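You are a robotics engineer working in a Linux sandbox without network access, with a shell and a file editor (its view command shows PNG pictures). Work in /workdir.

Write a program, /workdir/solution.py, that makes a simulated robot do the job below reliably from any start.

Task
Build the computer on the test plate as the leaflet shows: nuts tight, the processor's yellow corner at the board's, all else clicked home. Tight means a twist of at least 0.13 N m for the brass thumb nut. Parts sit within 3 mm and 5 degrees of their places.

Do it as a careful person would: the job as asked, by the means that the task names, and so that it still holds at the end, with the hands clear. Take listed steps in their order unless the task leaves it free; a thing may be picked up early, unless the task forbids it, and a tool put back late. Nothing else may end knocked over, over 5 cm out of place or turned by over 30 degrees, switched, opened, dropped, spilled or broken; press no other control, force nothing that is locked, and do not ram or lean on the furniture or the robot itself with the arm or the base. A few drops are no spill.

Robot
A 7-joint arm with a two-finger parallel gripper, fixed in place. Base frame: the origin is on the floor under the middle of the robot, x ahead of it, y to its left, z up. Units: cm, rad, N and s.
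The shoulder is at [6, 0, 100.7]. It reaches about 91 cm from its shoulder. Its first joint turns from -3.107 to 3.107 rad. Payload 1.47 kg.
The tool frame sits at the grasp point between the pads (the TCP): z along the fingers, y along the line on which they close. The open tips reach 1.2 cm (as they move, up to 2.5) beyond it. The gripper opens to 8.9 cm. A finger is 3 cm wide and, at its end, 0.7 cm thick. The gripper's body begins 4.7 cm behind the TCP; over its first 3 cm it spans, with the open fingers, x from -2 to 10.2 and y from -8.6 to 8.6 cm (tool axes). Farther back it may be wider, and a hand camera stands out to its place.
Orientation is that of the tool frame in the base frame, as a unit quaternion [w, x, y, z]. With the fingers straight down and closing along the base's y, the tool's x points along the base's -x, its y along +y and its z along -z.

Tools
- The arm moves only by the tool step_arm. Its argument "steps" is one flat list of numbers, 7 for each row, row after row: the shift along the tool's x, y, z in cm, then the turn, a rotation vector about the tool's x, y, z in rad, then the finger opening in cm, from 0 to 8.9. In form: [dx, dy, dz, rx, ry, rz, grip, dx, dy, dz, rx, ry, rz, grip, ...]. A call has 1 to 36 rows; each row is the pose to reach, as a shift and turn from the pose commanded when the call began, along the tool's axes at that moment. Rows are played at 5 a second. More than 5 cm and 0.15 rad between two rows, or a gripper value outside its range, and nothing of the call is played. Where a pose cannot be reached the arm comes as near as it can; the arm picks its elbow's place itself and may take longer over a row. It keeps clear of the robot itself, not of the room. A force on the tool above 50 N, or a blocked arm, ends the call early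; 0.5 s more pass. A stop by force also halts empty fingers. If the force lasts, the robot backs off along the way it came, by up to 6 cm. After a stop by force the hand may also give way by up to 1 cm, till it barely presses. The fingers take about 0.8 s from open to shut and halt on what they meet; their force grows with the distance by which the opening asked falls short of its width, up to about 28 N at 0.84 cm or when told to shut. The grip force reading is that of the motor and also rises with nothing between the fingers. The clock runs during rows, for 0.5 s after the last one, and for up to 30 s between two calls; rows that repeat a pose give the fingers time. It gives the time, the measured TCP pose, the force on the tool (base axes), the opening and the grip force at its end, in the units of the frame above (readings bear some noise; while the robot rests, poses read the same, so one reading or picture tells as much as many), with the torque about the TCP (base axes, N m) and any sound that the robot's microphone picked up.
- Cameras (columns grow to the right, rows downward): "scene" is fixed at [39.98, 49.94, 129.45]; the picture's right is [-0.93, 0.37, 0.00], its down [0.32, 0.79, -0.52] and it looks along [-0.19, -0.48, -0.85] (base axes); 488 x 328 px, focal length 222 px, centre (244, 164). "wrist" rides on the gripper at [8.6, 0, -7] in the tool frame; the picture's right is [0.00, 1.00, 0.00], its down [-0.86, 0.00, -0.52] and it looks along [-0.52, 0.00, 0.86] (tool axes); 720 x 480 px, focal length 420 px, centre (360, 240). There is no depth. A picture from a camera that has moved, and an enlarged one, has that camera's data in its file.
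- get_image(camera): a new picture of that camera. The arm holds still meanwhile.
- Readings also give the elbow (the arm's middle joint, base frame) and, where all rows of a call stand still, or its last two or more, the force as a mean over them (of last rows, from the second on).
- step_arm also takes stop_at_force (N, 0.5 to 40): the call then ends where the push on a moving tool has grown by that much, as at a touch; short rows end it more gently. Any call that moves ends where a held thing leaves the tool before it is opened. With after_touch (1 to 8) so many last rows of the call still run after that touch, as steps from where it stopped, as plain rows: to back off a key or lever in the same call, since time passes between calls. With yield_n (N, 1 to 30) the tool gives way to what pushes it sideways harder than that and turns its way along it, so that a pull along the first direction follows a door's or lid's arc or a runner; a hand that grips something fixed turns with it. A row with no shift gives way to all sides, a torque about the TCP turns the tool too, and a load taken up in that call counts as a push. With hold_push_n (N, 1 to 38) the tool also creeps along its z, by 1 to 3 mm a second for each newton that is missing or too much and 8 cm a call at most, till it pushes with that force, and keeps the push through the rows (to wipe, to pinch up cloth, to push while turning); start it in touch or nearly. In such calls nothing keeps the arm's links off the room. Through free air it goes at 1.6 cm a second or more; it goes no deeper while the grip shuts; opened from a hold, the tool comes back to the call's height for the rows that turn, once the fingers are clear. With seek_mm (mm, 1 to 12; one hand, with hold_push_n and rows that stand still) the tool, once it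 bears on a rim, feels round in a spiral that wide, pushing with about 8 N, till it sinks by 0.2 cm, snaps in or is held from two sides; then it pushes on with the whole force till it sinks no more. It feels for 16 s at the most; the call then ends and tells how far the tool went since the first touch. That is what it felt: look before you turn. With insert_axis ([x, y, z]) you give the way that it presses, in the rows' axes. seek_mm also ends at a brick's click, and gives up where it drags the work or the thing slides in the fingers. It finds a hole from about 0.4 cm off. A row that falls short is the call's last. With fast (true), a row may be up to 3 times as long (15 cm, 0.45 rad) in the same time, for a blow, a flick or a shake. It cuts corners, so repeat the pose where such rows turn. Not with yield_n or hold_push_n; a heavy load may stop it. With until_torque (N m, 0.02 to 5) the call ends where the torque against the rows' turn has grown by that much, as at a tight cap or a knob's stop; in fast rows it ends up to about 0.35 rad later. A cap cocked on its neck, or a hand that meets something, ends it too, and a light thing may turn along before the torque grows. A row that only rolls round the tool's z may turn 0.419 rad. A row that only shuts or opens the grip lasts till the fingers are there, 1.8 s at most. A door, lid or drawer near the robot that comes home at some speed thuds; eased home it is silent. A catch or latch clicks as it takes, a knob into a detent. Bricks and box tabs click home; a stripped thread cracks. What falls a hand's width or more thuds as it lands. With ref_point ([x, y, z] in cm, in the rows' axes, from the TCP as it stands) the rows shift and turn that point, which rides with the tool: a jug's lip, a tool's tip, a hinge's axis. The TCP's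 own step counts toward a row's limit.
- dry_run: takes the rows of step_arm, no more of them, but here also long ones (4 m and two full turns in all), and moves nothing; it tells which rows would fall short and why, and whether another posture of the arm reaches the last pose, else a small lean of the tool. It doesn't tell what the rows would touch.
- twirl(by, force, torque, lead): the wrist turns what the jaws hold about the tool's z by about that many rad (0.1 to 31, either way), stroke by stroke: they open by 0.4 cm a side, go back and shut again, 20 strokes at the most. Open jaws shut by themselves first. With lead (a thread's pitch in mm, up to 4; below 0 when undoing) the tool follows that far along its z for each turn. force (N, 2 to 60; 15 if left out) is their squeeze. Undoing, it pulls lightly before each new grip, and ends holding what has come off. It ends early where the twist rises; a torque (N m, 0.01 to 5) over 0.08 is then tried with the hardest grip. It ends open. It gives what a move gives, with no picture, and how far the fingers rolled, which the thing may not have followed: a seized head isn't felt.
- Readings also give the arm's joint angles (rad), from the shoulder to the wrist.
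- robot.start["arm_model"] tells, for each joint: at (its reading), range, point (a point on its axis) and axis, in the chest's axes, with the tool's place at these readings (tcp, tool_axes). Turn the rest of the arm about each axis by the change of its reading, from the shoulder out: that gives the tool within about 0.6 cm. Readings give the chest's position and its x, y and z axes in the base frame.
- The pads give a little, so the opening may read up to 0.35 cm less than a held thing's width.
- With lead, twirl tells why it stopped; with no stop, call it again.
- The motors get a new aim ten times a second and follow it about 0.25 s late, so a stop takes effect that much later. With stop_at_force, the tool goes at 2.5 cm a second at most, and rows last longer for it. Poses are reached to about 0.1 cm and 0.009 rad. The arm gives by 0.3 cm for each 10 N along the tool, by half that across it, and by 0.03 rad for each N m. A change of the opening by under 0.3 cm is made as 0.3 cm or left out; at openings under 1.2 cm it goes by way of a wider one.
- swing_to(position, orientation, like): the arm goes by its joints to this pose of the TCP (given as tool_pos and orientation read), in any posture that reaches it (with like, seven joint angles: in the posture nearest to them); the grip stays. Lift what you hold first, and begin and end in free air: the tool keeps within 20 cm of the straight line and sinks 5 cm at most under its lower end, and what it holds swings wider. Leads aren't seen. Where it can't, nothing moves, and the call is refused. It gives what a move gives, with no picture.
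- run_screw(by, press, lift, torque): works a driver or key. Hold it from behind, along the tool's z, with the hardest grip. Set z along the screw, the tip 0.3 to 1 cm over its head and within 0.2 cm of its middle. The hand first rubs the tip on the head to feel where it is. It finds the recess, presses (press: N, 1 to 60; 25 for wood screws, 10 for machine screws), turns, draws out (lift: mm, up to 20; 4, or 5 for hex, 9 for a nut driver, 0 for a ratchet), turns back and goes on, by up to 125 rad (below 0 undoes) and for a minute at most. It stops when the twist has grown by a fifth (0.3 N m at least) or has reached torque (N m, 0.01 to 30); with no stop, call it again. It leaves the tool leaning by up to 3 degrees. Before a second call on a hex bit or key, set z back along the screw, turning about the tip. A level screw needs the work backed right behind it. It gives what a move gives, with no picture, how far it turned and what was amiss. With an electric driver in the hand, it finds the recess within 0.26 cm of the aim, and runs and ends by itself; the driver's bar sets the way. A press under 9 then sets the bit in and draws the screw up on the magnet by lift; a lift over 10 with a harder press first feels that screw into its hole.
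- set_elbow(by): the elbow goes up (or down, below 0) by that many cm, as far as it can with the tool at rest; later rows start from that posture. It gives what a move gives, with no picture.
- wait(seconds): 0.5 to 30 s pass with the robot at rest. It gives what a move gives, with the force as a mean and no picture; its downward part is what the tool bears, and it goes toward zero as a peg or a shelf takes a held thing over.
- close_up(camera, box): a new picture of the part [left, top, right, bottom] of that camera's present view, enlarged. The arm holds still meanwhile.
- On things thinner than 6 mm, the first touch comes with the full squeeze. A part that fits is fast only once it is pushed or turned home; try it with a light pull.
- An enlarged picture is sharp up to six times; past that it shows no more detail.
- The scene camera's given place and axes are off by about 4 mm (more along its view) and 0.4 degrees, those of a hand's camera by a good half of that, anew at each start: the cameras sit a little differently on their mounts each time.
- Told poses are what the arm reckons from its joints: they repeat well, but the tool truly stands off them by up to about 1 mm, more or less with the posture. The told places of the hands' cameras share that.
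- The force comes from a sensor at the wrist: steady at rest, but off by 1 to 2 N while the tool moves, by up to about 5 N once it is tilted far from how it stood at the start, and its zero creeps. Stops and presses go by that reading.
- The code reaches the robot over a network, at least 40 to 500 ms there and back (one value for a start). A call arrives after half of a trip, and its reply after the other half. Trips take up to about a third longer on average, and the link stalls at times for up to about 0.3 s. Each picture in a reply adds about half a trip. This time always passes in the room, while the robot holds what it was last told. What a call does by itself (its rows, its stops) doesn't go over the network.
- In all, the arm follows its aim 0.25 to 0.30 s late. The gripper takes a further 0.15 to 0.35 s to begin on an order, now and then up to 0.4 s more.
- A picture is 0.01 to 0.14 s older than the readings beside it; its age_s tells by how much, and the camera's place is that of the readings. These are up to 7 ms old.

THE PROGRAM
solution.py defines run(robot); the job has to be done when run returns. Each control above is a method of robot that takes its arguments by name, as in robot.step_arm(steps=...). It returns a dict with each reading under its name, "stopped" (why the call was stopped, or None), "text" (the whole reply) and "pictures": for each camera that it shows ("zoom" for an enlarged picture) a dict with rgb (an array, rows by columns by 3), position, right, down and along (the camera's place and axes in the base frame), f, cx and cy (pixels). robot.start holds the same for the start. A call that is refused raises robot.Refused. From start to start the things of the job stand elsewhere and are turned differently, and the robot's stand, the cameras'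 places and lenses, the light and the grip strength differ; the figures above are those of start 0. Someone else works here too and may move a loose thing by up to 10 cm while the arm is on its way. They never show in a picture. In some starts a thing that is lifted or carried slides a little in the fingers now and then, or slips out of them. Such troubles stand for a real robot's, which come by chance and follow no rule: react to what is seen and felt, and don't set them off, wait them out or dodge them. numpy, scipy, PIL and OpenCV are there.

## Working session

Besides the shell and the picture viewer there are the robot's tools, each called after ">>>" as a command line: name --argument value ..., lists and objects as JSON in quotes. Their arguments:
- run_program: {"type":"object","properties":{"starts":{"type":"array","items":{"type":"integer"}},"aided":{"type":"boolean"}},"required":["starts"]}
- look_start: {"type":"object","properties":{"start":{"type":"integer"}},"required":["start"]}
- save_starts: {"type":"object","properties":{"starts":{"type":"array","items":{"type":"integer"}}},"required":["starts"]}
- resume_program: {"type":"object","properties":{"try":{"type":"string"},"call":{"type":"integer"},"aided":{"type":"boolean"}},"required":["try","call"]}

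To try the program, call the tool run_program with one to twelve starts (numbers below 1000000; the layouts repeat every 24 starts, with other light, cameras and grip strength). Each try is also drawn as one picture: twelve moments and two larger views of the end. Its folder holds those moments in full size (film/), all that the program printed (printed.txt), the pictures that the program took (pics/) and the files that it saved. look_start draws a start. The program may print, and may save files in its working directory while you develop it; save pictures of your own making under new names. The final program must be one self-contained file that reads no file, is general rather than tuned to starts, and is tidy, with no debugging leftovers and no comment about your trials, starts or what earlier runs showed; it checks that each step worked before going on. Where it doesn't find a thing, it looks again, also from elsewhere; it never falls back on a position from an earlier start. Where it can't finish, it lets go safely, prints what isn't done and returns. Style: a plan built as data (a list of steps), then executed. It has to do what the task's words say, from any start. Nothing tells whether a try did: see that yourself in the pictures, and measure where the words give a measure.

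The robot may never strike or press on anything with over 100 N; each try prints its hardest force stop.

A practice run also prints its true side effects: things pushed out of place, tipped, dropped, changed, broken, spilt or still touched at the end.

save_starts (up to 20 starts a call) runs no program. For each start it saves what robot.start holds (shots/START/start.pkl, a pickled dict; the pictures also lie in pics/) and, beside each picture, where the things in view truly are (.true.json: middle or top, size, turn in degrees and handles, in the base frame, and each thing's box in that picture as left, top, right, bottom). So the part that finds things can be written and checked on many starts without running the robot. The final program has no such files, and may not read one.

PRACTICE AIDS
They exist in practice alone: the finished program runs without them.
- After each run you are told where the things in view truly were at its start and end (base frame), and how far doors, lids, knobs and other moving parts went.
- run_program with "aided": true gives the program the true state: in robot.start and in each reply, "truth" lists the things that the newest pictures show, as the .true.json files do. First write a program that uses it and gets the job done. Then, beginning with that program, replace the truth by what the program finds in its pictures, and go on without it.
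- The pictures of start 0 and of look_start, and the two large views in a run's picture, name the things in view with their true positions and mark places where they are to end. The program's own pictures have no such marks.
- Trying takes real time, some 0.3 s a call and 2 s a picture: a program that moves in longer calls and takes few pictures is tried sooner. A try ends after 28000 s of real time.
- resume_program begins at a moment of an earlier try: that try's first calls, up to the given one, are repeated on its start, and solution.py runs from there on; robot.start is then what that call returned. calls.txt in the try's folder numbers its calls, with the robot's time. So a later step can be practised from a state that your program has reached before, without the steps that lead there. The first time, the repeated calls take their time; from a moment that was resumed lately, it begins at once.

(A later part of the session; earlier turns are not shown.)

```bash
cd /workdir/dev; cat src/60_bench.py
```

```text
# ------------------------------------------------------------------ the bench

# Camera stations for a look over the whole bench: bearing in degrees, height, tilt of the hand.
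SURVEY = ([(turn, 129, 0.71) for turn in (58, 34, 10, -14, -38)] + [(turn, 117, 0.35) for turn in (-30, -7, 16, 39)])
LOOSE_PARTS = {**{f"{which} nut": NUT for which in ("first", "second", "third", "fourth")},
               "heat sink": SINK, "fan": FAN, "power module": MODULE}
KNOWN = (0.15, 0.15, 0.05, 0.002, 0.002, 0.01)  # doubt about a thing that has been seen from close by
SEEN, SURE = 0.42, 0.6  # the quality of fit at which a thing counts as seen, and as surely seen


class Bench:
    """What is known of the things on the bench, and the moves and looks that rest on it."""

    def __init__(self, arm):
        self.arm, self.things, self.mount = arm, {}, np.eye(4)
        self.fallen = {}  # for each thing that has been lost track of, poses in which it may be
        self.shifts = cycle([(0, 0, 0), (11, 0, -0.15), (-11, 0, -0.08)])
        self.level = 74.0  # a bench's usual height, until it has been touched
        self.clutter = np.zeros(MAP_CELLS, np.float32)  # the height of what is not part of the job
        self.ground = np.ones(MAP_CELLS, bool)          # where a small part could lie

    def terrain(self, left_out=None):
        standing = [thing for thing in self.others(left_out) if thing.host is not self.arm]
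        return Terrain(standing, self.level, self.clutter)

    def held(self):
        return [thing for thing in self.things.values() if thing.host is self.arm]

    def travel(self, tool, grip=None):
        """Moves the hand, with what it holds, through free air."""
        arm = self.arm
        tips, body = hand_points(round(arm.gap, 1), round(max(arm.gap, grip or 0), 1))
        load = [place(thing.offset, skin(solid.min(axis=0), solid.max(axis=0), 1.5))
                for thing in self.held() for solid in thing.shape.solids[:4]]
        start, goal, askew, pace = arm.polar, to_polar(tool), arm.askew, 2 if load else 3.5
        swung = askew or np.linalg.norm(((goal - start) * POLAR_SCALE)[[0, 1, 5]]) > SWING
        points = np.vstack([tips[::7], body[::2], *load])
        up, across, down = self.terrain().route(start, goal, points, 19 * askew, swung, bool(load))
        arm.grip = arm.grip if grip is None else grip
        if swung:
            arm.follow(up, pace)
            beyond = from_polar(across)[-1]
            if askew:
                arm.unwind(beyond)
            elif arm.askew or not arm.swing(beyond, posture(beyond)):
                down = np.vstack([across, down])
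            arm.follow(down, pace)
        else:
            arm.follow(np.vstack([up, across, down]), pace)
        arm.rest(1)
        if np.linalg.norm(arm.pose[:3, 3] - tool[:3, 3]) > 1:
            raise Trouble("the arm did not get to where it was sent")

    def view(self):
        arm = self.arm
        return View(arm.robot.get_image(camera="wrist")["pictures"]["wrist"], arm.pose[:3, 3], arm.gap, self.mount)

    def look_at(self, point, distance=22, roll=0.0, slant=0.0):
        """Takes a picture of a point from above or at a slant, where the shut fingers do not hide it."""
        tools, preference = [], []
        for tilt, extra in product((0, 0.15, 0.35, 0.55, 0.75, 0.9), np.arange(-6, 7) * 0.4):
            frame = hand(bearing(point) + roll + extra, tilt)
            tools.append(pose(point - place(frame @ CAMERA, distance * unit(Z - 0.15 * Y))) @ frame)
            preference.append(3 * extra ** 2 + 25 * (tilt + slant - 0.55) ** 2)
        self.travel(self.terrain().best(tools, 0, preference), grip=0)
        return self.view()

    def look_round(self, point, distance):
        return [self.look_at(point, distance, roll, slant) for roll, slant in ((-1.05, 0.5), (0, -0.35), (1.05, 0.5))]

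    def survey(self):
        """Pictures of the whole bench; each time from slightly different places."""
        views, shift = [], next(self.shifts)
        for turn, height, tilt in np.add(SURVEY, shift):
            frame = hand(np.radians(turn), tilt)
            station = SHOULDER * (1, 1, 0) + place(at(yaw=np.radians(turn)), (42, 0, height))
            self.travel(pose(station - place(frame, CAMERA[:3, 3])) @ frame, grip=0)
            views.append(self.view())
        return views

    def come_over(self, point, height, frames=None):
        """Brings the tips of the shut fingers to this height over a point."""
        frames = frames or [hand(heading, tilt) for heading in np.arange(16) * np.pi / 8 for tilt in TILTS[:11]]
        tools = [pose(point + 0.3 * Z - lowest_point(frame, 0)) @ frame for frame in frames]
        tool = pose((height - 0.3) * Z) @ (self.terrain().best(tools, 0) if len(tools) > 1 else tools[0])
        self.travel(pulled_in(pose(1.5 * Z) @ tool), grip=0)
        self.arm.glide(tool)

    def feel(self, point, doubt, frames=None):
        """Touches a point from above; gives by how much it lies higher than was thought."""
        self.come_over(point, doubt, frames)
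        if not self.arm.probe(-2 * doubt * Z, 2.5, pace=0.12):
            raise Trouble("the fingers touched nothing")
        self.arm.rest()
        error = self.arm.pose[2, 3] + lowest_point(self.arm.pose, 0)[2] - point[2]
        self.arm.glide(pose(Z) @ self.arm.aim)
        trace('feel', error)
        return error

    def explore(self):
        """Finds everything, the bench's height, and how the camera truly sits on the hand."""
        views = self.survey()
        for name, shape in (("parts holder", STOCKED_HOLDER), ("test plate", PLATE), ("motherboard", BOARD)):
            views += self.pick_out({name: shape}, views)
        holder, plate, board = self.things.values()
        for name, (shape, pocket) in POCKETS.items():
            self.things[name] = Thing(name, shape, holder.pose @ pocket, holder)
        self.map_clutter(views)
        rise = self.feel(place(plate.pose, PLATE.feel), 2) + plate.pose[2, 3] - self.level
        self.level += rise
        for thing, height in ((holder, HOLDER_TOP), (plate, 0), (board, REST_LEVEL)):
            thing.pose = pose(Z * (self.level + height - thing.pose[2, 3])) @ thing.pose
        near = [self.look_at(place(holder.pose, (5, -3, 0)), distance, roll)
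                for distance, roll in ((24, -2.4), (30, -1.4), (20, 0), (30, 1.4), (24, 2.4))]
        self.calibrate(holder, near)
        trace('mount', self.mount[:3, 3], turn_of(self.mount) * 1000, 'level', self.level)
        fit([plate, board], views, [LYING, LYING], 0.5)
        holder.shape = HOLDER
        self.pick_out(LOOSE_PARTS, views + near)
        self.map_clutter(views)
        show('survey', views[1], list(self.things.values()))
        show('near', views[6], [])

    def calibrate(self, thing, views):
        """Fits the camera's mount to views of a thing from all sides, beginning from several guesses."""
        start, trials = thing.pose, []
        for shift in (0 * X, X, -X, Y, -Y):
            self.mount[:], thing.pose = pose(0.35 * shift), start
            track(thing, views, 1, 0)
            for reach in (0.6, 0.3, 0.3):
                share = fit([thing], views, [LYING], reach, calibrate=True)[0]
            trials.append((share - 0.02 * shift.any(), self.mount.copy(), thing.pose))
        share, self.mount[:], thing.pose = best_first(trials)[0]
        trace('shares', np.array([trial[0] for trial in trials]))
        if share < SEEN:
            raise Trouble("the hand camera could not be calibrated")

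    def map_clutter(self, views):
        """Whatever hides the bench's own colour, and is no thing of the job, stands in the way."""
        plate, size = self.things["test plate"], MAP_CELLS[::-1]
        around = place(plate.pose, [(x, y, 0) for x in range(-13, 14) for y in (-12, 12)])
        samples = [view.values(view.project(around)[0], 1.4) for view in views]
        colour = np.median(np.vstack([values[clear > 0] for values, clear in samples]), axis=0)
        square = np.array([(x, y, self.level) for x in (30, 70) for y in (-20, 20)])
        bare, shown, pale, open_to_view = np.zeros((4, *MAP_CELLS), bool)
        for view in views:
            free, layer = np.ones_like(view.clear), np.float32(view.channels(1.4))
            for thing in self.things.values():
                for solid in thing.shape.solids:
                    outline = cv2.convexHull(view.project(place(thing.pose, solid))[0].astype(np.int32))
                    cv2.fillConvexPoly(free, outline, 0)
            free = view.clear * cv2.erode(free, np.ones((9, 9), np.uint8))
            alike = np.linalg.norm((layer - colour)[..., 1:4], axis=2) < 0.45 * np.linalg.norm(colour[1:4])
            warp = cv2.getPerspectiveTransform(np.float32(view.project(square)[0]), np.float32(cells(square)))
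            for total, mask in ((bare, free * alike), (shown, view.clear), (open_to_view, free),
                                (pale, free * (layer[..., 0] > colour[0] + 0.08))):
                total |= cv2.warpPerspective(mask, warp, size, flags=cv2.INTER_NEAREST) > 0
        other = cv2.morphologyEx(np.uint8(open_to_view & ~bare), cv2.MORPH_OPEN, np.ones((8, 8), np.uint8))
        large = cv2.morphologyEx(other | ~shown, cv2.MORPH_OPEN, np.ones((75, 75), np.uint8))
        tall = large & (cv2.blur(np.float32(pale | ~shown), (80, 80)) > 0.4)
        cv2.circle(tall, cells(SHOULDER).tolist(), 62 * MAP_SCALE, 0, -1)
        self.ground = large == 0
        inward = cv2.distanceTransform(widened(tall, 1.5), cv2.DIST_L2, 3) / MAP_SCALE
        self.clutter = np.maximum(np.float32(3.5) * other, 4 * inward)
        board = self.things["motherboard"]
        cv2.fillConvexPoly(self.clutter, cv2.convexHull(cells(place(board.pose, corners((-6, -6, 0), (6, 6, 0))))), 2.5)

    def supports(self, point):
        """The heights of what a small part might lie on at this point."""
        heights = [self.level] if read_map(self.ground, point + corners((-3, -3, 0), (3, 3, 0))).any() else []
        for name in ("parts holder", "test plate", "motherboard"):
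            slab = self.things[name].shape.solids[0]
            inside = (slab.max(axis=0) - abs(place(inverse(self.things[name].pose), point)))[:2].min()
            if inside > -2:
                heights = (heights if inside < 3 else []) + [place(self.things[name].pose, slab)[:, 2].max()]
        return heights

    def pick_out(self, wanted, views):
        """Finds the wanted things in the views, or in further ones, which it gives."""
        further = []
        for shape in dict.fromkeys(wanted.values()):
            names = [name for name in wanted if wanted[name] is shape]
            for attempt in range(3):
                hits = self.candidates(shape, shape.rests if attempt else shape.rests[:1], views + further)
                for quality, thing in distinct(hits)[:len(names) + 2]:
                    if names and quality < SURE:
                        further.append(self.look_at(thing.centre, 22 + shape.radius, 0.5 * attempt))
                        quality = self.refit(thing, further[-1:], 1)
                    trace('candidate', names[:1], quality, thing.pose)
                    if names and quality > (SEEN + SURE) / 2:
                        thing.name = names.pop(0)
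                        self.things[thing.name] = thing
                if not names:
                    break
                further += self.survey()
            else:
                raise Trouble(f"the {names[0]} was not found")
        return further

    def others(self, thing=None):
        return [other for other in self.things.values() if other is not thing and other.name not in self.fallen]

    def candidates(self, shape, rests, views, supports=None):
        """Where the views may show this shape, apart from the things already known."""
        known = self.others()
        height = {PLATE: 0, STOCKED_HOLDER: 0, BOARD: REST_LEVEL - 0.16}.get(shape)
        levels = (supports or self.supports) if height is None else lambda _: [self.level + height]
        return [(quality, thing) for up in rests
                for quality, thing in detect(shape, up, views, self.level + (height or 0), levels, known, self.doubt(shape))
                if quality > SEEN - 0.2 and is_new(thing, known)]

    def hypotheses(self, shape, views, hints, middle, reach):
        """Poses around a point that a lost thing may have: near the hints, or lying any way up on anything."""
        terrain = self.terrain()

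        def supports(point):
            heights = self.supports(point)
            top = max(read_map(terrain.fine, point), read_map(terrain.clutter, point))
            if top < self.level + 3.2 and all(abs(top - height) > 0.3 for height in heights):
                heights.append(top)
            return heights if np.linalg.norm((point - middle)[:2]) < reach else []

        hinted = [Thing("", shape, frame) for frame in hints]
        hits = [(track(thing, views, 1.2, 0.3, LYING, self.others()) + 0.02, thing) for thing in hinted]
        return self.possible(hits + self.candidates(shape, shape.rests, views, supports))

    def possible(self, hits):
        """The hits, best first, that are neither sunk into something nor things already known."""
        heights, known = self.terrain().fine, self.others()

        def exposed(thing):
            points = place(thing.pose, thing.shape.outline)
            ground = np.median(read_map(heights, (points + thing.centre) / 2))
            return points[:, 2].min() > self.level - 0.35 and points[:, 2].max() > ground and thing.centre[2] > ground - 1

        return [(quality, thing) for quality, thing in best_first(hits) if exposed(thing) and is_new(thing, known)]

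    def scrutinise(self, shape, views, hints, middle):
        """The pose, level or leaning, any way round, that fits close views of a lost thing best: (quality, thing)."""
        hits = self.hypotheses(shape, views, hints, middle, shape.radius + 1)[:5]
        for _, level in hits[:]:
            raised, leaning = Thing("", shape, level.pose), Thing("", shape, tumble(shape, level.pose, views))
            hits += [(refine(raised, views, FREE_HEIGHT, self.others()) - 0.02, raised),
                     (refine(leaning, views, LEANING, self.others()) - 0.06, leaning)]
        for (_, best), axis in product(best_first(hits)[:2], range(3)):
            twin = Thing("", shape, turned(best.pose, np.pi * best.pose[:3, axis], best.centre))
            hits.append((refine(twin, views, LEANING, self.others()) - 0.06, twin))
        trace('scrutinised', [(round(float(q), 2), brief(t.pose)) for q, t in self.possible(hits)[:3]])
        return self.possible(hits)[:1]

    def search_for(self, thing):
        """Finds a thing that has fallen or been moved: around where it was, then all over the bench."""
        shape, hints, found = thing.shape, self.fallen[thing.name], []
        middle = np.r_[thing.centre[:2], read_map(self.terrain().fine, thing.centre) + 0.5]
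        for distance in (24, 42, None, None):
            views = self.look_round(middle, distance + shape.radius) if distance else self.survey()
            for _, guess in distinct(self.hypotheses(shape, views, hints, middle, distance or np.inf))[:2]:
                views = self.look_round(guess.centre, 18 + shape.radius)
                for quality, best in self.scrutinise(shape, views, [guess.pose], guess.centre):
                    stayed = any(apart(best.pose, frame)[0] < 0.8 for frame in hints)
                    if shape in PRINTS and not stayed:
                        best.pose = by_print(best, views)
                    found = best_first(found + [(quality + 0.1 * stayed, best)])
                    show('found', views[1], [best], self.others())
                if found and found[0][0] > SURE:
                    return found[0][1].pose
        if not found or found[0][0] < (SEEN + SURE) / 2:
            raise Trouble(f"the {thing.name} was not found")
        return found[0][1].pose

    @staticmethod
    def doubt(shape):
        return LEANING if shape is MODULE else LYING

    def refit(self, thing, views, span, doubt=None):
        """Fits a thing where it was thought to be, and near there; gives how well the better of the two fits."""
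        doubt, others, unmoved = doubt or self.doubt(thing.shape), self.others(thing), Thing("", thing.shape, thing.pose)
        swing = np.pi if thing.shape is PROCESSOR else span / max(thing.shape.radius, 4)
        quality, thing.pose = best_first([(refine(unmoved, views, doubt, others), unmoved.pose),
                                          (track(thing, views, span, swing, doubt, others), thing.pose)])[0]
        trace('refit', thing.name, quality)
        show('refit', views[-1], [thing], self.others(thing))
        return quality

    def confirm(self, thing, view):
        """Refines a thing's pose if the view shows it about where it was thought to be."""
        before = thing.pose
        share = fit([thing], [view], [KNOWN], 0.3, self.others(thing))[0]
        trace('confirm', thing.name, share, (thing.pose - before)[:3, 3])
        show('confirm', view, [thing], self.others(thing))
        if share >= 0.5 or self.refit(thing, [view], 1, LYING) > SURE:
            return True
        thing.pose = before
        return False

    def find(self, thing):
        """Looks at a thing where it was last seen, and searches for it if it is not there."""
        if thing.name not in self.fallen:
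            before, middle = thing.pose, place(thing.pose, thing.shape.outline.mean(axis=0))
            distance = 18 + thing.shape.radius
            views = self.look_round(middle, distance + 2) if thing.shape is MODULE else [self.look_at(middle, distance)]
            if self.refit(thing, views, 1.2) > SURE:
                return
            thing.pose, self.fallen[thing.name] = before, [before]
        trace('LOST', thing.name)
        thing.pose = self.search_for(thing)
        sunk = np.subtract([self.level, *self.supports(thing.centre)], place(thing.pose, thing.shape.outline)[:, 2].min())
        thing.pose = pose(sunk[sunk < 0.35].max(initial=0) * Z) @ thing.pose
        del self.fallen[thing.name]
        show('FOUND', self.view(), [thing], self.others(thing))

    def free_spots(self, part, count):
        """Up to so many places for a part, in easy reach and with bare bench around them."""
        terrain, near = self.terrain(part), self.things["test plate"].centre
        free = self.ground & (self.clutter == 0) & (terrain.fat < self.level + 0.05)
        room = cv2.distanceTransform(np.uint8(free), cv2.DIST_L2, 3) / MAP_SCALE
        points = np.array([(x, y, self.level) for x in range(20, 80, 2) for y in range(-60, 60, 2)])
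        merit = (np.minimum(read_map(room, points), 7) - 0.12 * abs(np.linalg.norm(points[:, :2], axis=1) - 52)
                 - 0.03 * np.linalg.norm(points - near, axis=1) - 100 * (read_map(room, points) < 3.6))
        spots = []
        while len(spots) < count and merit.max() > -50:
            spots.append(points[merit.argmax()])
            merit[np.linalg.norm(points - spots[-1], axis=1) < 10] -= 100
        return spots
```

```bash
cd /workdir/dev; cat src/70_job.py
```

```text
# ------------------------------------------------------------------ the job

# A part, what it goes on, its seat there, how far above the seat it can first touch, and how it is fixed.
Step = namedtuple("Step", "part host seat rim fasten")

HELD = (0.06, 0.03, 0.25, 0.005, 0.015, 0.005)   # doubt about a part in the fingers, in the tool's axes
SAGGING = (0.1, 0.1, 0.25, 0.03, 0.03, 0.01)     # the same for the board, which is held off its middle
THREAD, PITCH, TIGHT = 0.49, 0.07, 0.15          # a nut's travel, its travel per turn, its twist in N m
PUSH, PULL = 33, 7                               # newtons: enough to click any part home; a light pull
TRIES = 14


class Job:
    def __init__(self, robot):
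        self.arm = Arm(robot)
        self.bench = Bench(self.arm)
        self.move, self.seat = None, None  # the move under way, and where on its host it brings the part
        self.origin = self.gripped = None  # the part's pose when the fingers shut, and that in the tool's frame
        self.failed = []                   # for each mishap in this step, the move that was under way

    def carry_out(self, plan):
        pending = list(plan)
        try:
            self.bench.explore()
            keep(self, pending)
            while pending:
                self.attempt(pending[0])
                pending.pop(0)
                keep(self, pending)
        except Trouble as trouble:
            trace('GAVE UP', trouble)
            print(f"Stopped: {trouble}. Not done:", ", ".join(step.part for step in pending))
        self.clear_away()

    def clear_away(self):
        """Puts back what is still held, and takes the hand out of the way."""
        try:
            for part in self.bench.held():
                self.set_down(part, self.origin)
            self.bench.travel(pulled_in(pose(10 * Z) @ self.arm.aim))
        except Trouble as trouble:
            print(f"The hand could not be cleared: {trouble}.")

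    def attempt(self, step):
        """Works on a step till it is done; after a mishap it goes on from what it then sees."""
        part, host, self.failed = self.bench.things[step.part], self.bench.things[step.host], []
        for _ in range(TRIES):
            try:
                if self.advance(step, part, host):
                    return
            except Trouble as trouble:
                trace('TROUBLE', step.part, trouble)
                show('trouble', self.bench.view(), [part])
                self.failed.append(self.move)
                if len(self.failed) > 1 and not any(self.failed[-2:]):
                    raise
                self.back_off(part)
        raise Trouble(f"the {step.part} could not be fitted")

    def holding(self):
        return -self.move.grasp.slack < self.arm.gap - self.move.grasp.width < 0.2

    def back_off(self, part):
        """Frees the hand after a mishap. A part that is still held and comes away stays in the fingers."""
        arm = self.arm
        arm.rest()
        if part.host is arm and self.holding() and not arm.probe(1.5 * Z, PULL) and self.holding():
            return
        part.put_on(None)
        self.bench.fallen.setdefault(part.name, [part.pose, self.move.source] if self.move else [part.pose])
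        if arm.grip < arm.gap - 0.2:
            arm.set_grip(min(arm.gap + 1, 8.9))
        arm.probe(2.5 * Z, PULL, pace=0.5)

    def advance(self, step, part, host):
        """Moves a part to its seat, or to a stop on the way there; tells whether it is fitted."""
        if part.host is self.arm and sum(move is self.move for move in self.failed) > 2:
            self.set_down(part, self.origin)
        if part.host is not self.arm:
            caught = self.prepare(step, part, host)
            if not self.take(part):
                if not caught:
                    raise Trouble(f"the {part.name} does not come up")
                (Job.tighten if part.shape is NUT else Job.press_home)(self, part, host, self.seat)
                return True
        if self.move.final or part.shape is BOARD:
            self.line_up(part, host, self.seat @ self.move.lean, step.rim)
            step.fasten(self, part, host, self.seat)
        else:
            self.set_down(part, self.move.target)
        return self.move.final

    def prepare(self, step, part, host):
        """Finds the part and plans its next move; tells whether it is in its seat already, in part or fully."""
        bench, self.move = self.bench, None
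        if np.linalg.norm(part.centre - host.centre) > 15 if part.shape is BOARD else self.failed:
            bench.find(host)
        bench.find(part)
        goal, terrain = host.pose @ step.seat, bench.terrain(part)
        move = (plan_move(part, goal, self.stops(part, goal), terrain, self.failed)
                or plan_rescue(part, bench.free_spots(part, 2), terrain, self.failed))
        distance, angle = min((apart(frame, goal) for frame in part.shape.variants(part.pose)), key=lambda miss: miss[1])
        caught = move.final and distance < step.rim + 0.2 and angle < 0.15
        self.move = move._replace(source=pose(part.pose[:3, 3], move.target[:3, :3])) if caught else move
        self.seat = inverse(host.pose) @ move.target
        trace('move', to_polar(move.source @ move.grasp.frame), to_polar(move.target @ move.grasp.frame), move.grasp.width, move.final, move.stroke, caught)
        return caught

    def stops(self, part, goal):
        """Where a part can be left for a while; it is not laid further from upright than it is."""
        shape, spots = part.shape, self.bench.free_spots(part, 2 if part.pose[2, 2] > -0.5 else 5)
        if shape is BOARD:
            return [Stop(goal @ at(yaw=np.pi))]

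        def laid(up, height=0):
            return [pose(spot + height * Z) @ at(yaw=yaw) @ shape.resting(up) for spot in spots
                    for yaw in np.arange(0, 2 * np.pi / (shape.symmetry if abs(up[2]) == 1 else 1) - 0.01, np.pi / 6)]

        stops = [Stop(frame) for up in shape.rests for frame in laid(up)
                 if up[2] > part.pose[2, 2] - 0.5 and shape not in ((MEMORY, DONGLE, CARD) if up[2] else (CELL,))]
        if part.pose[2, 2] < -0.5:  # upside down: let go far enough tipped, it rolls over
            up = unit(X + Z * (0.27 if shape in (CELL, PROCESSOR) else -0.4))
            stops += [Stop(frame, 3 * height, HANDLING) for height in (0.3, 1.5, 3.3, 4.5) for frame in laid(up, height)]
        if shape in (MEMORY, CARD) and part.pose[2, 2] < 0.9:
            stops += self.ledges(part, goal)
        return stops

    def ledges(self, part, goal):
        """Stops for a toppled card or memory module: flat on the fan, with its upper edge overhanging."""
        shape, terrain, stops = part.shape, self.bench.terrain(part), []
        for up, top in product(shape.rests[1:], FAN.variants(self.bench.things["fan"].pose @ at(z=1.4))):
            shift = (2.5 - 0.7 * shape.feel[2], 0, -(shape.outline @ up).min())
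            frame = top @ pose(shift, np.array([Z, np.cross(up, Z), up]))
            scooping, fitting = grasp_costs(shape, [tipped_up(shape, frame), goal], terrain)
            stops.append(Stop(frame, 0, HANDLING + (scooping + np.minimum(fitting, 50)).min()))
        return stops

    def take(self, part):
        """Grasps the part; tells whether it comes up under a light pull."""
        arm, grasp = self.arm, self.move.grasp
        tool = (self.scoop if self.move.scooped else self.straddle)(part, grasp)
        arm.set_grip(0)
        trace('grip', arm.gap, grasp.width, (tool - arm.pose)[:3, 3], arm.force)
        if not self.holding():
            raise Trouble(f"the {part.name} is not between the fingers as it should be")
        miss = inverse(arm.pose) @ tool
        self.gripped = pose(miss[:3, 3] * (1, 0, 1)) @ spin(turn_of(miss) * Y) @ inverse(grasp.frame)
        part.host, part.offset = arm, self.gripped
        self.origin = part.pose
        stuck = arm.probe(1.3 * Z, PULL, pace=0.3)
        trace('lift', stuck, arm.force)
        if stuck:
            self.ease_off()
        self.must_hold(part)
        return not stuck

    def draw_near(self, part, tool, opened):
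        """Stops short of a tool pose for a last look at the part."""
        self.bench.travel(pulled_in(tool @ pose(-5 * Z)), opened)
        if self.bench.refit(part, [self.bench.view()], 0.6, LYING) < SEEN:
            raise Trouble(f"the {part.name} is no longer where it was")

    def straddle(self, part, grasp):
        """Lowers the open fingers round the part; gives the tool pose of the grasp."""
        arm, bench = self.arm, self.bench
        part.pose = self.move.source
        tool, heights = part.pose @ grasp.frame, place(part.pose, part.shape.outline)[:, 2]
        if np.ptp(heights) < 0.7:
            part.pose = pose(Z * bench.feel(np.r_[part.centre[:2], heights.max()], 0.5, [pose(axes=tool[:3, :3])])) @ part.pose
        self.draw_near(part, tool, grasp.opened)
        if part.shape.symmetry == ROUND and abs(part.pose[2, 2]) > 0.9:
            part.pose = pose(part.pose[:3, 3], self.move.source[:3, :3])
        tool = part.pose @ grasp.frame
        back = unit(Z - tool[2, 1] * tool[:3, 1])
        bench.travel(pose((grasp.depth + 0.4) * back) @ tool)
        lowest = tool[:3, 3] - max(0.38 - grasp.depth, 0) * back
        if arm.probe(lowest - arm.aim[:3, 3], 4, pace=0.3) and arm.pose[2, 3] - tool[2, 3] > 0.3 * grasp.depth:
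            raise Trouble(f"the fingers met something on their way round the {part.name}")
        return tool

    def scoop(self, part, grasp):
        """Slips a finger under a part's overhanging edge and tips it up between the pads; gives the tool pose."""
        arm, opened = self.arm, grasp.opened + grasp.depth
        self.draw_near(part, tipped_up(part.shape, part.pose) @ grasp.frame, opened)
        tipped = tipped_up(part.shape, part.pose)
        tool, back = tipped @ grasp.frame, tipped[:3, 2]
        down = -np.sign(tool[2, 1]) * tool[:3, 1]
        underside = ((place(part.pose, part.shape.outline) - tool[:3, 3]) @ down).max()
        self.bench.travel(pose((underside + 0.12 - opened / 2) * down + (grasp.depth + 1) * back) @ tool)
        arm.probe(-(grasp.depth + 1.4) * back, 3, pace=0.2)
        show('under', self.bench.view(), [part])
        trace('under', arm.stopped, (arm.pose - tool)[:3, 3] @ back)
        arm.glide(pose(0.1 * back + grasp.depth * np.sin(SCOOP) * Z) @ arm.aim, 0.3)
        arm.set_grip(0)
        show('tipped', self.bench.view(), [])
        trace('shut', arm.gap, arm.force)
        arm.glide(pose(part.shape.feel[2] * np.sin(SCOOP) * Z) @ arm.aim, 0.4)
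        return arm.pose

    def must_hold(self, part):
        if not self.holding():
            raise Trouble(f"the {part.name} has slipped out of the fingers")

    def find_in_hand(self, part, views):
        """Sees how far a part has slid in the fingers. Unlike what is behind it, it is the same in all views."""
        for view in views:
            view.told = views[-1].told
        trials = []
        for slide in np.arange(-0.3, min(self.move.grasp.depth, 1.3), 0.3):
            part.offset = pose(slide * Z) @ self.gripped
            share = fit([part], views, [SAGGING if part.shape is BOARD else HELD], 0.3, axes=self.arm.pose[:3, :3])[0]
            least = min(contrast(part.shape, part.pose, [view], 0.08)[0] for view in views)
            trials.append((share + least - 0.15 * abs(slide), part.offset))
        part.offset = max(trials, key=lambda trial: trial[0])[1]
        trace('held', part.name, max(t[0] for t in trials), place(part.offset, part.shape.mark.centre) - place(self.gripped, part.shape.mark.centre), turn_of(part.offset @ inverse(self.gripped)) * 1000, self.arm.gap, np.array([t[0] for t in trials]))
        show('hover', view, [part], list(self.bench.things.values()))

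    def line_up(self, part, host, seat, rim):
        """Brings the held part just over its seat, going by pictures that show both."""
        arm, bench = self.arm, self.bench

        def hovering(height):
            return pose((rim + height) * Z) @ host.pose @ seat @ inverse(part.offset)

        bench.travel(pulled_in(hovering(2)))
        views = [bench.view()]
        if part.shape is not BOARD and not bench.confirm(host, views[0]):
            bench.find(host)
            bench.travel(pulled_in(hovering(2)))
            views = [bench.view()]
        self.find_in_hand(part, views)
        arm.glide(hovering(0.9))
        views.append(bench.view())
        self.find_in_hand(part, views)
        if part.shape is not BOARD:
            bench.confirm(host, views[1])
        arm.play(arm.line(hovering(0.3), 0.5), stop_at_force=4)

    def height(self, part, host, seat):
        return (inverse(host.pose @ seat) @ part.pose)[2, 3]

    def lower(self, part, host, seat, force=3):
        """Lowers the held part till it touches; gives how far above its seat that is."""
        slid = max(0, (part.offset - self.gripped)[2, 3])
        touched = self.arm.probe(-(self.height(part, host, seat) + slid + 0.4 + force * GIVE_ALONG) * Z, force, pace=0.1)
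        self.arm.rest()
        trace('lowered', touched, (inverse(host.pose @ seat) @ part.pose)[:3, 3], self.arm.force)
        self.must_hold(part)
        if not touched:
            raise Trouble(f"the {part.name} touched nothing")
        return self.height(part, host, seat)

    def release(self, part, host):
        self.arm.set_grip(self.move.grasp.opened)
        part.put_on(host)
        self.arm.glide(pose((self.move.grasp.depth + 0.6) * Z) @ self.arm.aim, 0.6)

    def set_down(self, part, frame):
        self.bench.travel(pulled_in(pose(2 * Z) @ frame @ inverse(self.gripped)))
        self.arm.glide(pose(2 * Z) @ frame @ inverse(self.gripped))
        self.arm.probe(-2.4 * Z, 3, pace=0.12)
        self.must_hold(part)
        self.release(part, None)
        part.pose = pose(part.pose[:3, 3] * (1, 1, 0) + frame[2, 3] * Z, frame[:3, :3])

    def check_seat(self, part, host, seat):
        """Looks whether the part sits in its place; in doubt, once more from elsewhere."""
        arm, bench = self.arm, self.bench
        bench.travel(pulled_in(arm.aim @ pose(-4 * Z)), max(arm.grip, 5))
        if not (self.seated(part, host, seat, bench.view())
                or self.seated(part, host, seat, bench.look_at(part.centre, 18 + part.shape.radius))):
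            raise Trouble(f"the {part.name} is not in its place")

    def seated(self, part, host, seat, view):
        bench, part.pose = self.bench, host.pose @ seat
        bench.confirm(host, view)
        quality = bench.refit(part, [view], 0.4, LYING)
        miss = inverse(seat) @ part.offset
        trace('SEATED', part.name, quality, miss[:3, 3], turn_of(miss), self.arm.snaps)
        part.pose = host.pose @ seat
        return (quality > SEEN - 0.1 and np.linalg.norm(miss[:3, 3]) < 0.25
                and (part.shape is not PROCESSOR or abs(turn_of(miss)[2]) < 0.08))

    def lay_board(self, board, plate, seat):
        if self.lower(board, plate, seat) > 0.25:
            self.lower(board, plate, seat, 8)
        self.release(board, None)
        board.pose = plate.pose @ seat
        views = [self.bench.look_at(board.centre, 30, roll) for roll in (-0.8, 0.8)]
        self.bench.refit(board, views, 1, FREE_HEIGHT)
        self.bench.refit(plate, views, 1)
        miss = inverse(plate.pose @ seat) @ board.pose
        trace('SEATED board', miss[:3, 3], turn_of(miss))
        if np.linalg.norm(miss[:3, 3]) > 0.3:
            raise Trouble("the motherboard is not down on the studs")
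        board.pose = pose(-miss[2, 3] * Z) @ board.pose
        if self.move.final:
            plate.host, plate.offset = board, inverse(seat)

    def lay_in(self, part, host, seat):
        if self.lower(part, host, seat) > 0.11:
            self.seek(5)
        self.release(part, host)
        self.check_seat(part, host, seat)

    def press_in(self, part, host, seat):
        snaps = self.arm.snaps
        self.lower(part, host, seat)
        self.release(part, host)
        self.press_till_click(part, host, seat, snaps)

    def push_in(self, part, host, seat):
        arm, snaps = self.arm, self.arm.snaps
        self.lower(part, host, seat)
        for _ in range(2):
            if arm.snaps == snaps and self.height(part, host, seat) < 0.3:
                self.bear_down(0.5)
            if arm.snaps == snaps:
                self.seek(PUSH)
                trace('after seek', (inverse(host.pose @ seat) @ part.pose)[:3, 3], arm.snaps - snaps)
        if arm.snaps == snaps and self.height(part, host, seat) > 0.3:
            raise Trouble(f"the {part.name} did not go in")
        self.release(part, host)
        self.press_till_click(part, host, seat, snaps)

    def press_till_click(self, part, host, seat, snaps):
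        for _ in range(2):
            if self.arm.snaps == snaps:
                self.press(part, host, seat)
        if self.arm.snaps == snaps:
            raise Trouble(f"the {part.name} did not click")
        self.check_seat(part, host, seat)

    def press_home(self, part, host, seat):
        """Makes sure of a part that sits in its seat and withstands a pull."""
        self.release(part, host)
        self.press(part, host, seat)
        self.check_seat(part, host, seat)

    def bear_down(self, travel):
        """Pushes straight down, further by as much as the arm gives, and comes back by that much."""
        arm, give = self.arm, self.arm.give(1.3 * PUSH * Z)
        down = arm.line(pose(-travel * Z - give) @ arm.aim, 0.12)
        arm.play(down + [pose(share * give) @ down[-1] for share in (0, 0.25, 0.5, 0.75, 1)], stop_at_force=PUSH)
        trace('pushed', arm.stopped, arm.force, arm.snaps)
        self.ease_off()

    def ease_off(self):
        arm = self.arm
        arm.rest()
        if np.linalg.norm(arm.force) > 5:
            arm.glide(pose(0.85 * arm.give(arm.force)) @ arm.aim, 0.3)
            trace('eased', arm.force)

    def seek(self, force):
        self.arm.rest(8, hold_push_n=force, seek_mm=3, insert_axis=(-self.arm.aim[2, :3]).tolist())
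        trace('seek', self.arm.stopped, self.arm.force)
        self.ease_off()

    def press(self, part, host, seat):
        self.bench.come_over(place(host.pose @ seat, part.shape.feel), self.height(part, host, seat) + 0.6)
        self.arm.probe(-2 * Z, 3)
        self.bear_down(0.3)
        self.arm.glide(pose(1.5 * Z) @ self.arm.aim)

    def screw_on(self, nut, board, seat):
        if self.lower(nut, board, seat) > THREAD + 0.17:
            self.seek(6)
        trace('after seek', (inverse(board.pose @ seat) @ nut.pose)[:3, 3], self.arm.force)
        if abs(self.height(nut, board, seat) - THREAD) > 0.28:
            raise Trouble(f"the {nut.name} did not slip onto its stud")
        self.tighten(nut, board, seat)

    def tighten(self, nut, board, seat):
        """Turns the nut stroke by stroke till the twist has stopped it more than once.

        Between strokes the hand moves over by as much as the stud was pushing it aside."""
        arm, move = self.arm, self.move
        start, axis, total, stalls = arm.pose, nut.pose[:3, 3], 0, 0
        while True:
            arm.set_grip(0)
            if stalls:
                angle = self.turn(axis, -0.6, pace=0.08, until_torque=TIGHT)
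            else:
                angle = self.turn(axis, -move.stroke, push=0.08 * (total < 7), until_torque=TIGHT)
            stalls, total = (stalls + 1) * ("torque" in (arm.stopped or "")), total - angle
            trace('stroke', angle, total, stalls, arm.force, arm.torque, arm.gap)
            if stalls == (2 if total > 5 * THREAD / PITCH else 4):
                break
            if total > 14 * THREAD / PITCH:
                raise Trouble(f"the {nut.name} turns without getting tight")
            gripping = arm.force
            arm.set_grip(move.grasp.opened)
            aside = GIVE_ACROSS * (gripping - arm.force) * (1, 1, 0)
            trace('aside', aside * 10)
            axis, start = axis + aside, pose(aside) @ start
            self.turn(axis, -angle, end=pose(-min(total * PITCH / (2 * np.pi), THREAD) * Z) @ start)
        self.release(nut, board)
        self.check_seat(nut, board, seat)

    def turn(self, axis, angle, pace=0.4, push=0.0, end=None, **options):
        """Turns the hand about an upright axis, following the thread down; gives the angle reached."""
        arm = self.arm
        start, upright = arm.aim, arm.aim[2, 2] < -0.9995
        angles = angle * spaced(angle, pace if upright else min(pace, 0.14))[1:]
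        tools = [pose((min(a, 0) * PITCH / (2 * np.pi) - push) * Z) @ turned(start, a * Z, axis) for a in angles]
        arm.play(tools + [end] * (end is not None), fast=bool(upright), **options)
        return angle / 2 + wrap(np.arctan2(*(arm.pose @ inverse(start))[1::-1, 0]) - angle / 2)


PLAN = [
    Step("motherboard", "test plate", at(z=BOARD_LEVEL), 1.0, Job.lay_board),
    *[Step(name, "motherboard", at(x, y), STUD_TOP - BOARD_LEVEL, Job.screw_on)
      for name, (x, y) in zip(LOOSE_PARTS, STUDS)],
    Step("processor", "motherboard", at(0.5, 2, 0.36), 0.2, Job.lay_in),
    Step("coin cell", "motherboard", at(6, -1.3, 0.4), 0.2, Job.press_in),
    Step("heat sink", "motherboard", at(0.5, 2, 0.8), 0.95, Job.push_in),
    Step("fan", "motherboard", at(0.5, 2, 3.4), 0.45, Job.push_in),
    Step("second memory module", "motherboard", at(0, -4.3, 0.22), 0.95, Job.push_in),
    Step("first memory module", "motherboard", at(0, -6.8, 0.22), 0.95, Job.push_in),
    Step("dongle", "motherboard", at(6.2, 4.8, 0.42), 0.95, Job.push_in),
    Step("power module", "motherboard", at(9.2, 1.5, 0.2), 0.95, Job.push_in),
    Step("graphics card", "motherboard", at(-7.2, 1.2, 0.22), 0.55, Job.push_in),
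]


def run(robot):
    Job(robot).carry_out(PLAN)
```

```bash
cd /workdir/dev; cat src/50_planning.py
```

```text
# ------------------------------------------------------------------ planning

MAP_ORIGIN, MAP_CELLS, MAP_SCALE = np.array([-10, -100]), (2000, 1300), 10
TILTS = np.radians([0, 4, 8, 12, 16, 20, 25, 30, 35, 40, 45, 50, 55, 60, -5, -10, -20, -30, -35, -40])
POLAR_SCALE, SWING = (1, 55, 1, 20, 20, 12), 10  # cm for each polar unit; the length from which the arm swings
HANDLING = 5      # the cost of putting a part down once more to grasp it anew
SCOOP = 0.62      # how far a toppled card or memory module is tipped up to be grasped by its faces
SLOT_PLAY = 0.09  # how far the card may lean in its slot, where the arm would not reach it upright

# The tool's pose in the part's frame, the part's width there with its slack, the opening to come with,
# how far down the part the fingers reach, and a cost.
Grasp = namedtuple("Grasp", "frame width slack opened depth cost")
# A pose in which a part may be let go, its cost, and the cost from there on where no plain move follows.
Stop = namedtuple("Stop", "pose cost onward", defaults=[0, np.inf])
# A grasp, the part's poses before and after, whether it is scooped up, whether it goes to its goal,
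# how it leans on going in, and how far it can be turned there.
Move = namedtuple("Move", "grasp source target scooped final lean stroke", defaults=[False, False, None, 0])


def cells(points):
    """Columns and rows of these points in the maps of the bench."""
    return np.clip(np.rint((points[..., :2] - MAP_ORIGIN) * MAP_SCALE), 0, np.subtract(MAP_CELLS[::-1], 1)).astype(np.int32)


def read_map(layer, points):
    index = cells(np.asarray(points))
    return layer[index[..., 1], index[..., 0]]


def widened(layer, margin):
    size = 2 * round(margin * MAP_SCALE) + 1
    return cv2.dilate(layer, cv2.getStructuringElement(cv2.MORPH_ELLIPSE, (size, size)))


def skin(low, high, spacing):
    """A grid of points over the faces of a block."""
    shares = np.array(list(product(*(spaced(length, spacing) for length in np.subtract(high, low)))))
    return low + shares[(shares % 1 == 0).any(axis=1)] * np.subtract(high, low)


@lru_cache(None)
def hand_points(gap, opened):
    """Points on the fingertips, and on the rest of the hand, in the tool's frame."""
    blocks = finger_blocks(gap, opened)
    body = [((-2, -8.6, -7.7), (2, 8.6, -4.7)), ((2, -5, -10), (10.2, 5, -4.7)), ((-4.5, -4.5, -20), (4.5, 4.5, -9))]
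    return (np.vstack([skin(*block, 0.3 if k < 2 else 0.7) for k, block in enumerate(blocks[:4])]),
            np.vstack([skin(*block, 1.3 if k < 6 else 3) for k, block in enumerate(blocks[4:] + body)]))


def lowest_point(tool, gap):
    """The middle of the fingertips' lowest edge or face, from the TCP, in the base's axes."""
    side = -np.sign(tool[2, 0]) * min(1, abs(tool[2, 0]) / 0.15)
    point = tool[:3, :3] @ (PAD * side, 0, tip_reach(gap))
    return point - Z * PAD * abs(tool[2, 0]) * (1 - abs(side))


class Terrain:
    """How high things stand on the bench: those of the job, and whatever else is there."""

    def __init__(self, things, level, clutter):
        known = np.full(MAP_CELLS, level, np.float32)
        solids = [place(thing.pose, solid) for thing in things for solid in thing.shape.solids]
        for solid in sorted(solids, key=lambda points: points[:, 2].max()):
            cv2.fillConvexPoly(known, cv2.convexHull(cells(solid)), float(solid[:, 2].max()))
        self.fine, self.fat, self.clutter = widened(known, 0.1), widened(known, 0.6), level + clutter
        self.level, self.cruise = level, np.maximum(np.maximum(self.fat, level + 2), widened(self.clutter, 0.6))
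        self.wide = cv2.dilate(self.cruise, np.ones((4 * MAP_SCALE, 4 * MAP_SCALE), np.uint8))

    @staticmethod
    def clearance(layer, tools, points):
        moved = points @ tools[:, :3, :3].transpose(0, 2, 1) + tools[:, None, :3, 3]
        return (moved[..., 2] - read_map(layer, moved)).min(axis=1)

    def cost(self, tools, gap, opened):
        """How awkward and how cramped these poses are, as ends of a move straight down."""
        cost = np.maximum(strain(tools), strain(pose(2 * Z) @ tools))
        usable = np.isfinite(cost)
        tips, body = hand_points(gap, opened)
        tools = tools[usable]
        tight, roomy, body_room = (self.clearance(layer, tools, points) for layer, points in
                                   [(self.fine, tips), (self.fat, tips), (self.fat, body)])
        unknown = np.minimum(self.clearance(self.clutter, tools, tips), self.clearance(self.clutter, tools, body) - 1.5)
        cost[usable] += np.where((tight < -0.03) | (body_room < 0.2), np.inf,
                                 20 * np.clip(0.1 - roomy, 0, 0.1) + 2 * np.maximum(1.5 - body_room, 0) ** 2
                                 + 5 * np.maximum(-0.03 - unknown, 0))
        return cost

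    def best(self, tools, gap, preference=0):
        """The least costly of these tool poses."""
        cost = self.cost(np.array(tools), gap, gap) + preference
        if not np.isfinite(cost.min()):
            raise Trouble("there is no way to bring the hand there")
        return tools[cost.argmin()]

    def route(self, start, goal, points, least, swung, laden):
        """A way between two polar poses for these points of the hand: up and in, across, out and down.

        A laden hand would rather go round tall things than over them."""
        options = []
        for height, radius, upright in product((0, 7, 8.5, 10, 12, 15, 19, 24, 30), (np.inf, 66, 58, 50, 46, 42, 36), (1, 0.4, 0)):
            def leaving(end):
                top = max(end[2], self.level + max(height, least))
                return [end, np.r_[end[:2], end[2] + upright * (top - end[2]), end[3:]],
                        np.r_[min(end[0], radius), end[1], top, 0 if swung else end[3], end[4:]]]

            stations = np.array(leaving(start) + leaving(goal)[::-1])
            options.append((stations, np.linalg.norm(np.diff(stations, axis=0) * POLAR_SCALE, axis=1)))
        best = (np.inf, None)
        for stations, lengths in sorted(options, key=lambda option: option[1].sum()):
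            if lengths.sum() >= best[0]:
                break
            legs = [a + spaced(length + 0.01, 1.5)[:, None] * (b - a) for a, b, length in zip(stations, stations[1:], lengths)]
            across = swing_path(stations[2:4], spaced(lengths[2] + 0.01, 1.5)) if swung else legs[2]
            way, cost = [np.vstack(legs[:2]), across, np.vstack(legs[3:])], lengths.sum()
            for rows, layer in zip(way, (self.cruise, self.wide if swung else self.cruise, self.cruise)):
                tools = from_polar(rows)
                cost += (3 * (np.maximum(2.5 - self.clearance(layer, tools, points), 0) ** 2).sum()
                         + 100 * np.maximum(stretch(tools) - REACH + 0.2, 0).sum() + 20 * np.isinf(strain(tools)).sum()
                         + 8 * laden * (read_map(self.wide, tools[:, :3, 3]) > self.level + 3.6).sum())
            best = min(best, (cost, way), key=lambda option: option[0])
        return best[1]


@lru_cache(None)
def grasps_of(shape):
    """Every way to pinch one of the shape's holds from above, with the fingers tilted or not."""
    pad = np.array([(x, 0, -z) for x in np.linspace(-PAD, PAD, 30) for z in np.linspace(0, 2, 21)])
    cores, grasps = np.array(shape.cores), []
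    approaches = [(hold, up) for hold in shape.holds for up in hold.sides]
    for (hold, up), side, tilt, lift in product(approaches, (1, -1), TILTS, (0, 0.15, 0.4)):
        closing, block = side * np.eye(3)[hold.axis], corners(hold.low, hold.high)
        top, width = (block @ up).max(), np.ptp(block @ closing)
        depth = min(np.ptp(block @ up), 2) - lift
        if closing @ up or depth < 0.25 or (lift > 0.2 and depth < 0.7):
            continue
        forward = np.cross(up, closing)
        frame = pose(axes=np.array([forward, closing, -up]).T) @ spin(Y * tilt)
        points = place(frame, pad + Z * tip_reach(width))
        lowest = (points @ up).min()
        contact = points[points @ up <= lowest + depth].mean(axis=0)
        for shift in hold.shifts:
            offset = block.mean(axis=0) + shift * forward - contact
            grasp = pose(offset + up * (top - depth - lowest - offset @ up)) @ frame
            opened = width + min(width + 0.2, 1)
            fingers = place(grasp, hand_points(width + 0.05, opened)[0])[:, None, None]
            if not (np.sign(fingers - cores).sum(axis=2) == 0).all(axis=-1).any():
                cost = hold.cost + 3 * lift / depth + 0.3 * abs(shift) + (depth < 0.5) * min(15 * abs(tilt), 1)
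                grasps.append(Grasp(grasp, width, hold.slack, opened, depth, cost))
    return grasps


def grasp_costs(shape, frames, terrain):
    """The cost of each of the shape's grasps (columns) with the part at each of these poses (rows)."""
    return np.transpose([terrain.cost(np.array(frames) @ grasp.frame, grasp.width, grasp.opened) + grasp.cost / 2
                         for grasp in grasps_of(shape)])


def is_toppled(part):
    return part.shape in (MEMORY, CARD) and abs(part.pose[2, 2]) < 0.3


def tipped_up(shape, frame):
    """A flat part's pose with its upper edge lifted by a finger: turned about that edge, and raised a little."""
    points, along = place(frame, shape.outline), frame[:3, 2]
    edge = frame[:3, 3] + shape.holds[0].high[2] * along
    return pose(0.3 * Z) @ turned(frame, SCOOP * np.cross(along, Z), np.r_[edge[:2], points[:, 2].min()])


def strokes(table):
    """From the costs of grasps all round a nut: the cost and the angle of the best clockwise stroke from each."""
    worst = np.maximum.accumulate([np.roll(table, steps, axis=0) for steps in range(ROUND - 3)])
    costs = worst[1:] + 24 / np.arange(1, len(worst))[:, None, None]
    return costs.min(axis=0), (costs.argmin(axis=0) + 1) * 2 * np.pi / ROUND


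def shunning(tools, failed):
    """A cost for tool poses like those from which moves have failed."""
    misses = [inverse(move.source @ move.grasp.frame) @ tools for move in failed if move]
    return sum(7 * ((np.trace(miss, axis1=-2, axis2=-1) > 3.9) & (np.linalg.norm(miss[..., :3, 3], axis=-1) < 1.5))
               for miss in misses)


def plan_move(part, goal, stops, terrain, failed):
    """The first move of the cheapest way, if any, to bring a part to its goal, by way of stops if need be."""
    frames = np.array([part.shape.variants(frame) for frame in [part.pose, goal, *(stop.pose for stop in stops)]])
    eased = np.concatenate([frames[:1], pose(0.15 * Z) @ frames[1:]])
    leans = np.array([spin(Y * angle) for angle in ((0, SLOT_PLAY, -SLOT_PLAY) if part.shape is CARD else (0,))])
    lean = leans[(grasp_costs(part.shape, eased[1, 0] @ leans, terrain).min(axis=1) + 100 * abs(leans[:, 0, 2])).argmin()]
    eased[1] = eased[1] @ lean
    table = grasp_costs(part.shape, eased.reshape(-1, 4, 4), terrain).reshape(*frames.shape[:2], -1)
    grasps = np.array([grasp.frame for grasp in grasps_of(part.shape)])
    scooped = is_toppled(part) & (abs(grasps[:, 2, 1]) < 0.5)
    if scooped.any():
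        table[0] = np.where(scooped, grasp_costs(part.shape, [tipped_up(part.shape, part.pose)], terrain), table[0])
    table[0] += shunning(frames[0, :, None] @ grasps, failed)
    table[1] += 14 * (1 - grasps[:, 2, 2] ** 2)
    table[2:] += np.reshape([stop.cost for stop in stops], (-1, 1, 1))
    angles = np.zeros(table.shape)
    if part.shape is NUT:
        table[1], angles[1] = strokes(np.where(grasps[:, 2, 2] < -np.cos(0.6), table[1], np.inf))
    costs = table.min(axis=1)
    moves = (costs[:, None] + costs).min(axis=2) + HANDLING
    ahead = np.array([np.inf, 0, *(stop.onward for stop in stops)])
    for _ in range(3):
        ahead = np.minimum(ahead, (moves + ahead).min(axis=1))
    there = 1 + (moves[0] + ahead)[1:].argmin()
    if not np.isfinite(moves[0, there] + ahead[there]):
        return None
    choice = (costs[0] + costs[there]).argmin()
    trace('plan', part.name, 'to', there - 1, 'cost', costs[0, choice], costs[there, choice], 'ahead', ahead[there], 'direct', moves[0, 1] - HANDLING)
    source, target = table[[0, there], :, choice].argmin(axis=1)
    return Move(grasps_of(part.shape)[choice], frames[0, source], frames[there, target], scooped[choice], there == 1,
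                lean, angles[there, target, choice])


@lru_cache(None)
def surface(shape):
    """Points all over a shape's blocks and drums."""
    points = []
    for solid in shape.solids:
        low, high = solid.min(axis=0), solid.max(axis=0)
        grid = skin(low, high, 0.12)
        radii, limits = (np.linalg.norm((each - (low + high) / 2)[:, :2], axis=1) for each in (grid, solid))
        points.append(grid[radii < limits.max() + 0.01])
    return np.vstack(points)


def pinches_along(points, axes):
    """Grasps with the tool in these axes, at any place along a part and to any depth; points are its surface."""
    local = points @ axes
    middle = local[:, 0].mean()
    for shift in middle + np.linspace(-1, 1, 9) * (np.ptp(local[:, 0]) / 2 + 0.4):
        within = local[abs(local[:, 0] - shift) < PAD - 0.15]
        for depth in (0.25, 0.4, 0.6, 0.9, 1.3, 1.8):
            tip = within[:, 2].min() + depth
            zone = within[within[:, 2] <= tip]
            low, high = zone[:, 1].min(), zone[:, 1].max()
            sides = zone[zone[:, 1] < low + 0.1], zone[zone[:, 1] > high - 0.1]
            width, bite = high - low, min(tip - side[:, 2].min() for side in sides)
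            if not (0.14 < width < 7.5 and bite > 0.15):
                continue
            offset = np.max([side.min(axis=0) for side in sides], axis=0) - np.min([side.max(axis=0) for side in sides], axis=0)
            skew = min(np.linalg.norm(offset[::2].clip(0)) / width, 0.7)
            frame, width = pose(axes @ (shift, (low + high) / 2, tip - tip_reach(width)), axes), round(width, 1)
            cost = 2 / bite + 15 * skew + 0.5 * abs(shift - middle)
            yield Grasp(frame, width, width - 0.08, width + 1, depth, cost)
            yield Grasp(frame, width, width - 0.08, width + 0.5, depth, cost + 3)


def pinches(part):
    """Rough grasps for a part that leans or is hemmed in: across one of its axes, or more nearly level."""
    shape, up, grasps = part.shape, part.pose[2, :3], []
    across = [frame[:3, 1] for frame in shape.variants(np.eye(4))[:12:2]] if shape.symmetry == ROUND else [X, Y]
    for axis, share, side in product([*across, Z], (0, 0.5, 1), (1, -1)):
        closing = side * unit(axis - share * (axis @ up) * up)
        if abs(closing @ up) < 0.7 and closing @ axis * side > 0.5 and (not share or abs(axis @ up) > 0.15):
            forward = unit(np.cross(up, closing))
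            frame = pose(axes=np.array([forward, closing, np.cross(forward, closing)]).T)
            for tilt in np.radians([0, 15, 30, 45, -15]):
                if np.isfinite(strain(pose(part.centre + 2 * Z, (part.pose @ frame @ spin(Y * tilt))[:3, :3]))):
                    grasps += pinches_along(surface(shape), (frame @ spin(Y * tilt))[:3, :3])
    return grasps


def plan_rescue(part, spots, terrain, failed):
    """A move that takes a part, held anyhow, from an awkward place to bare bench."""
    options = []
    for grasp in pinches(part):
        tools = (part.pose @ grasp.frame)[None]
        options.append(((terrain.cost(tools, grasp.width, grasp.opened) + shunning(tools, failed))[0] + grasp.cost, grasp))
    lying = pose(axes=part.pose[:3, :3])
    lying = pose(-part.shape.outline.mean(axis=0) @ lying[:3, :3].T * (1, 1, 0) - Z * place(lying, part.shape.outline)[:, 2].min()) @ lying
    targets = np.array([pose(spot + 0.3 * Z) @ at(yaw=k * np.pi / 6) @ lying for spot in spots for k in range(12)])
    for cost, grasp in sorted(options, key=lambda option: option[0])[:20 * len(spots)]:
        costs = cost + terrain.cost(targets @ grasp.frame, grasp.width, grasp.opened)
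        if np.isfinite(costs.min()):
            trace('rescue', cost, grasp.cost, grasp.width, grasp.opened, grasp.depth, to_polar(part.pose @ grasp.frame)[3:], len(options))
            return Move(grasp, part.pose, targets[costs.argmin()])
    raise Trouble(f"there is no way to bring the {part.name} to its place")
```

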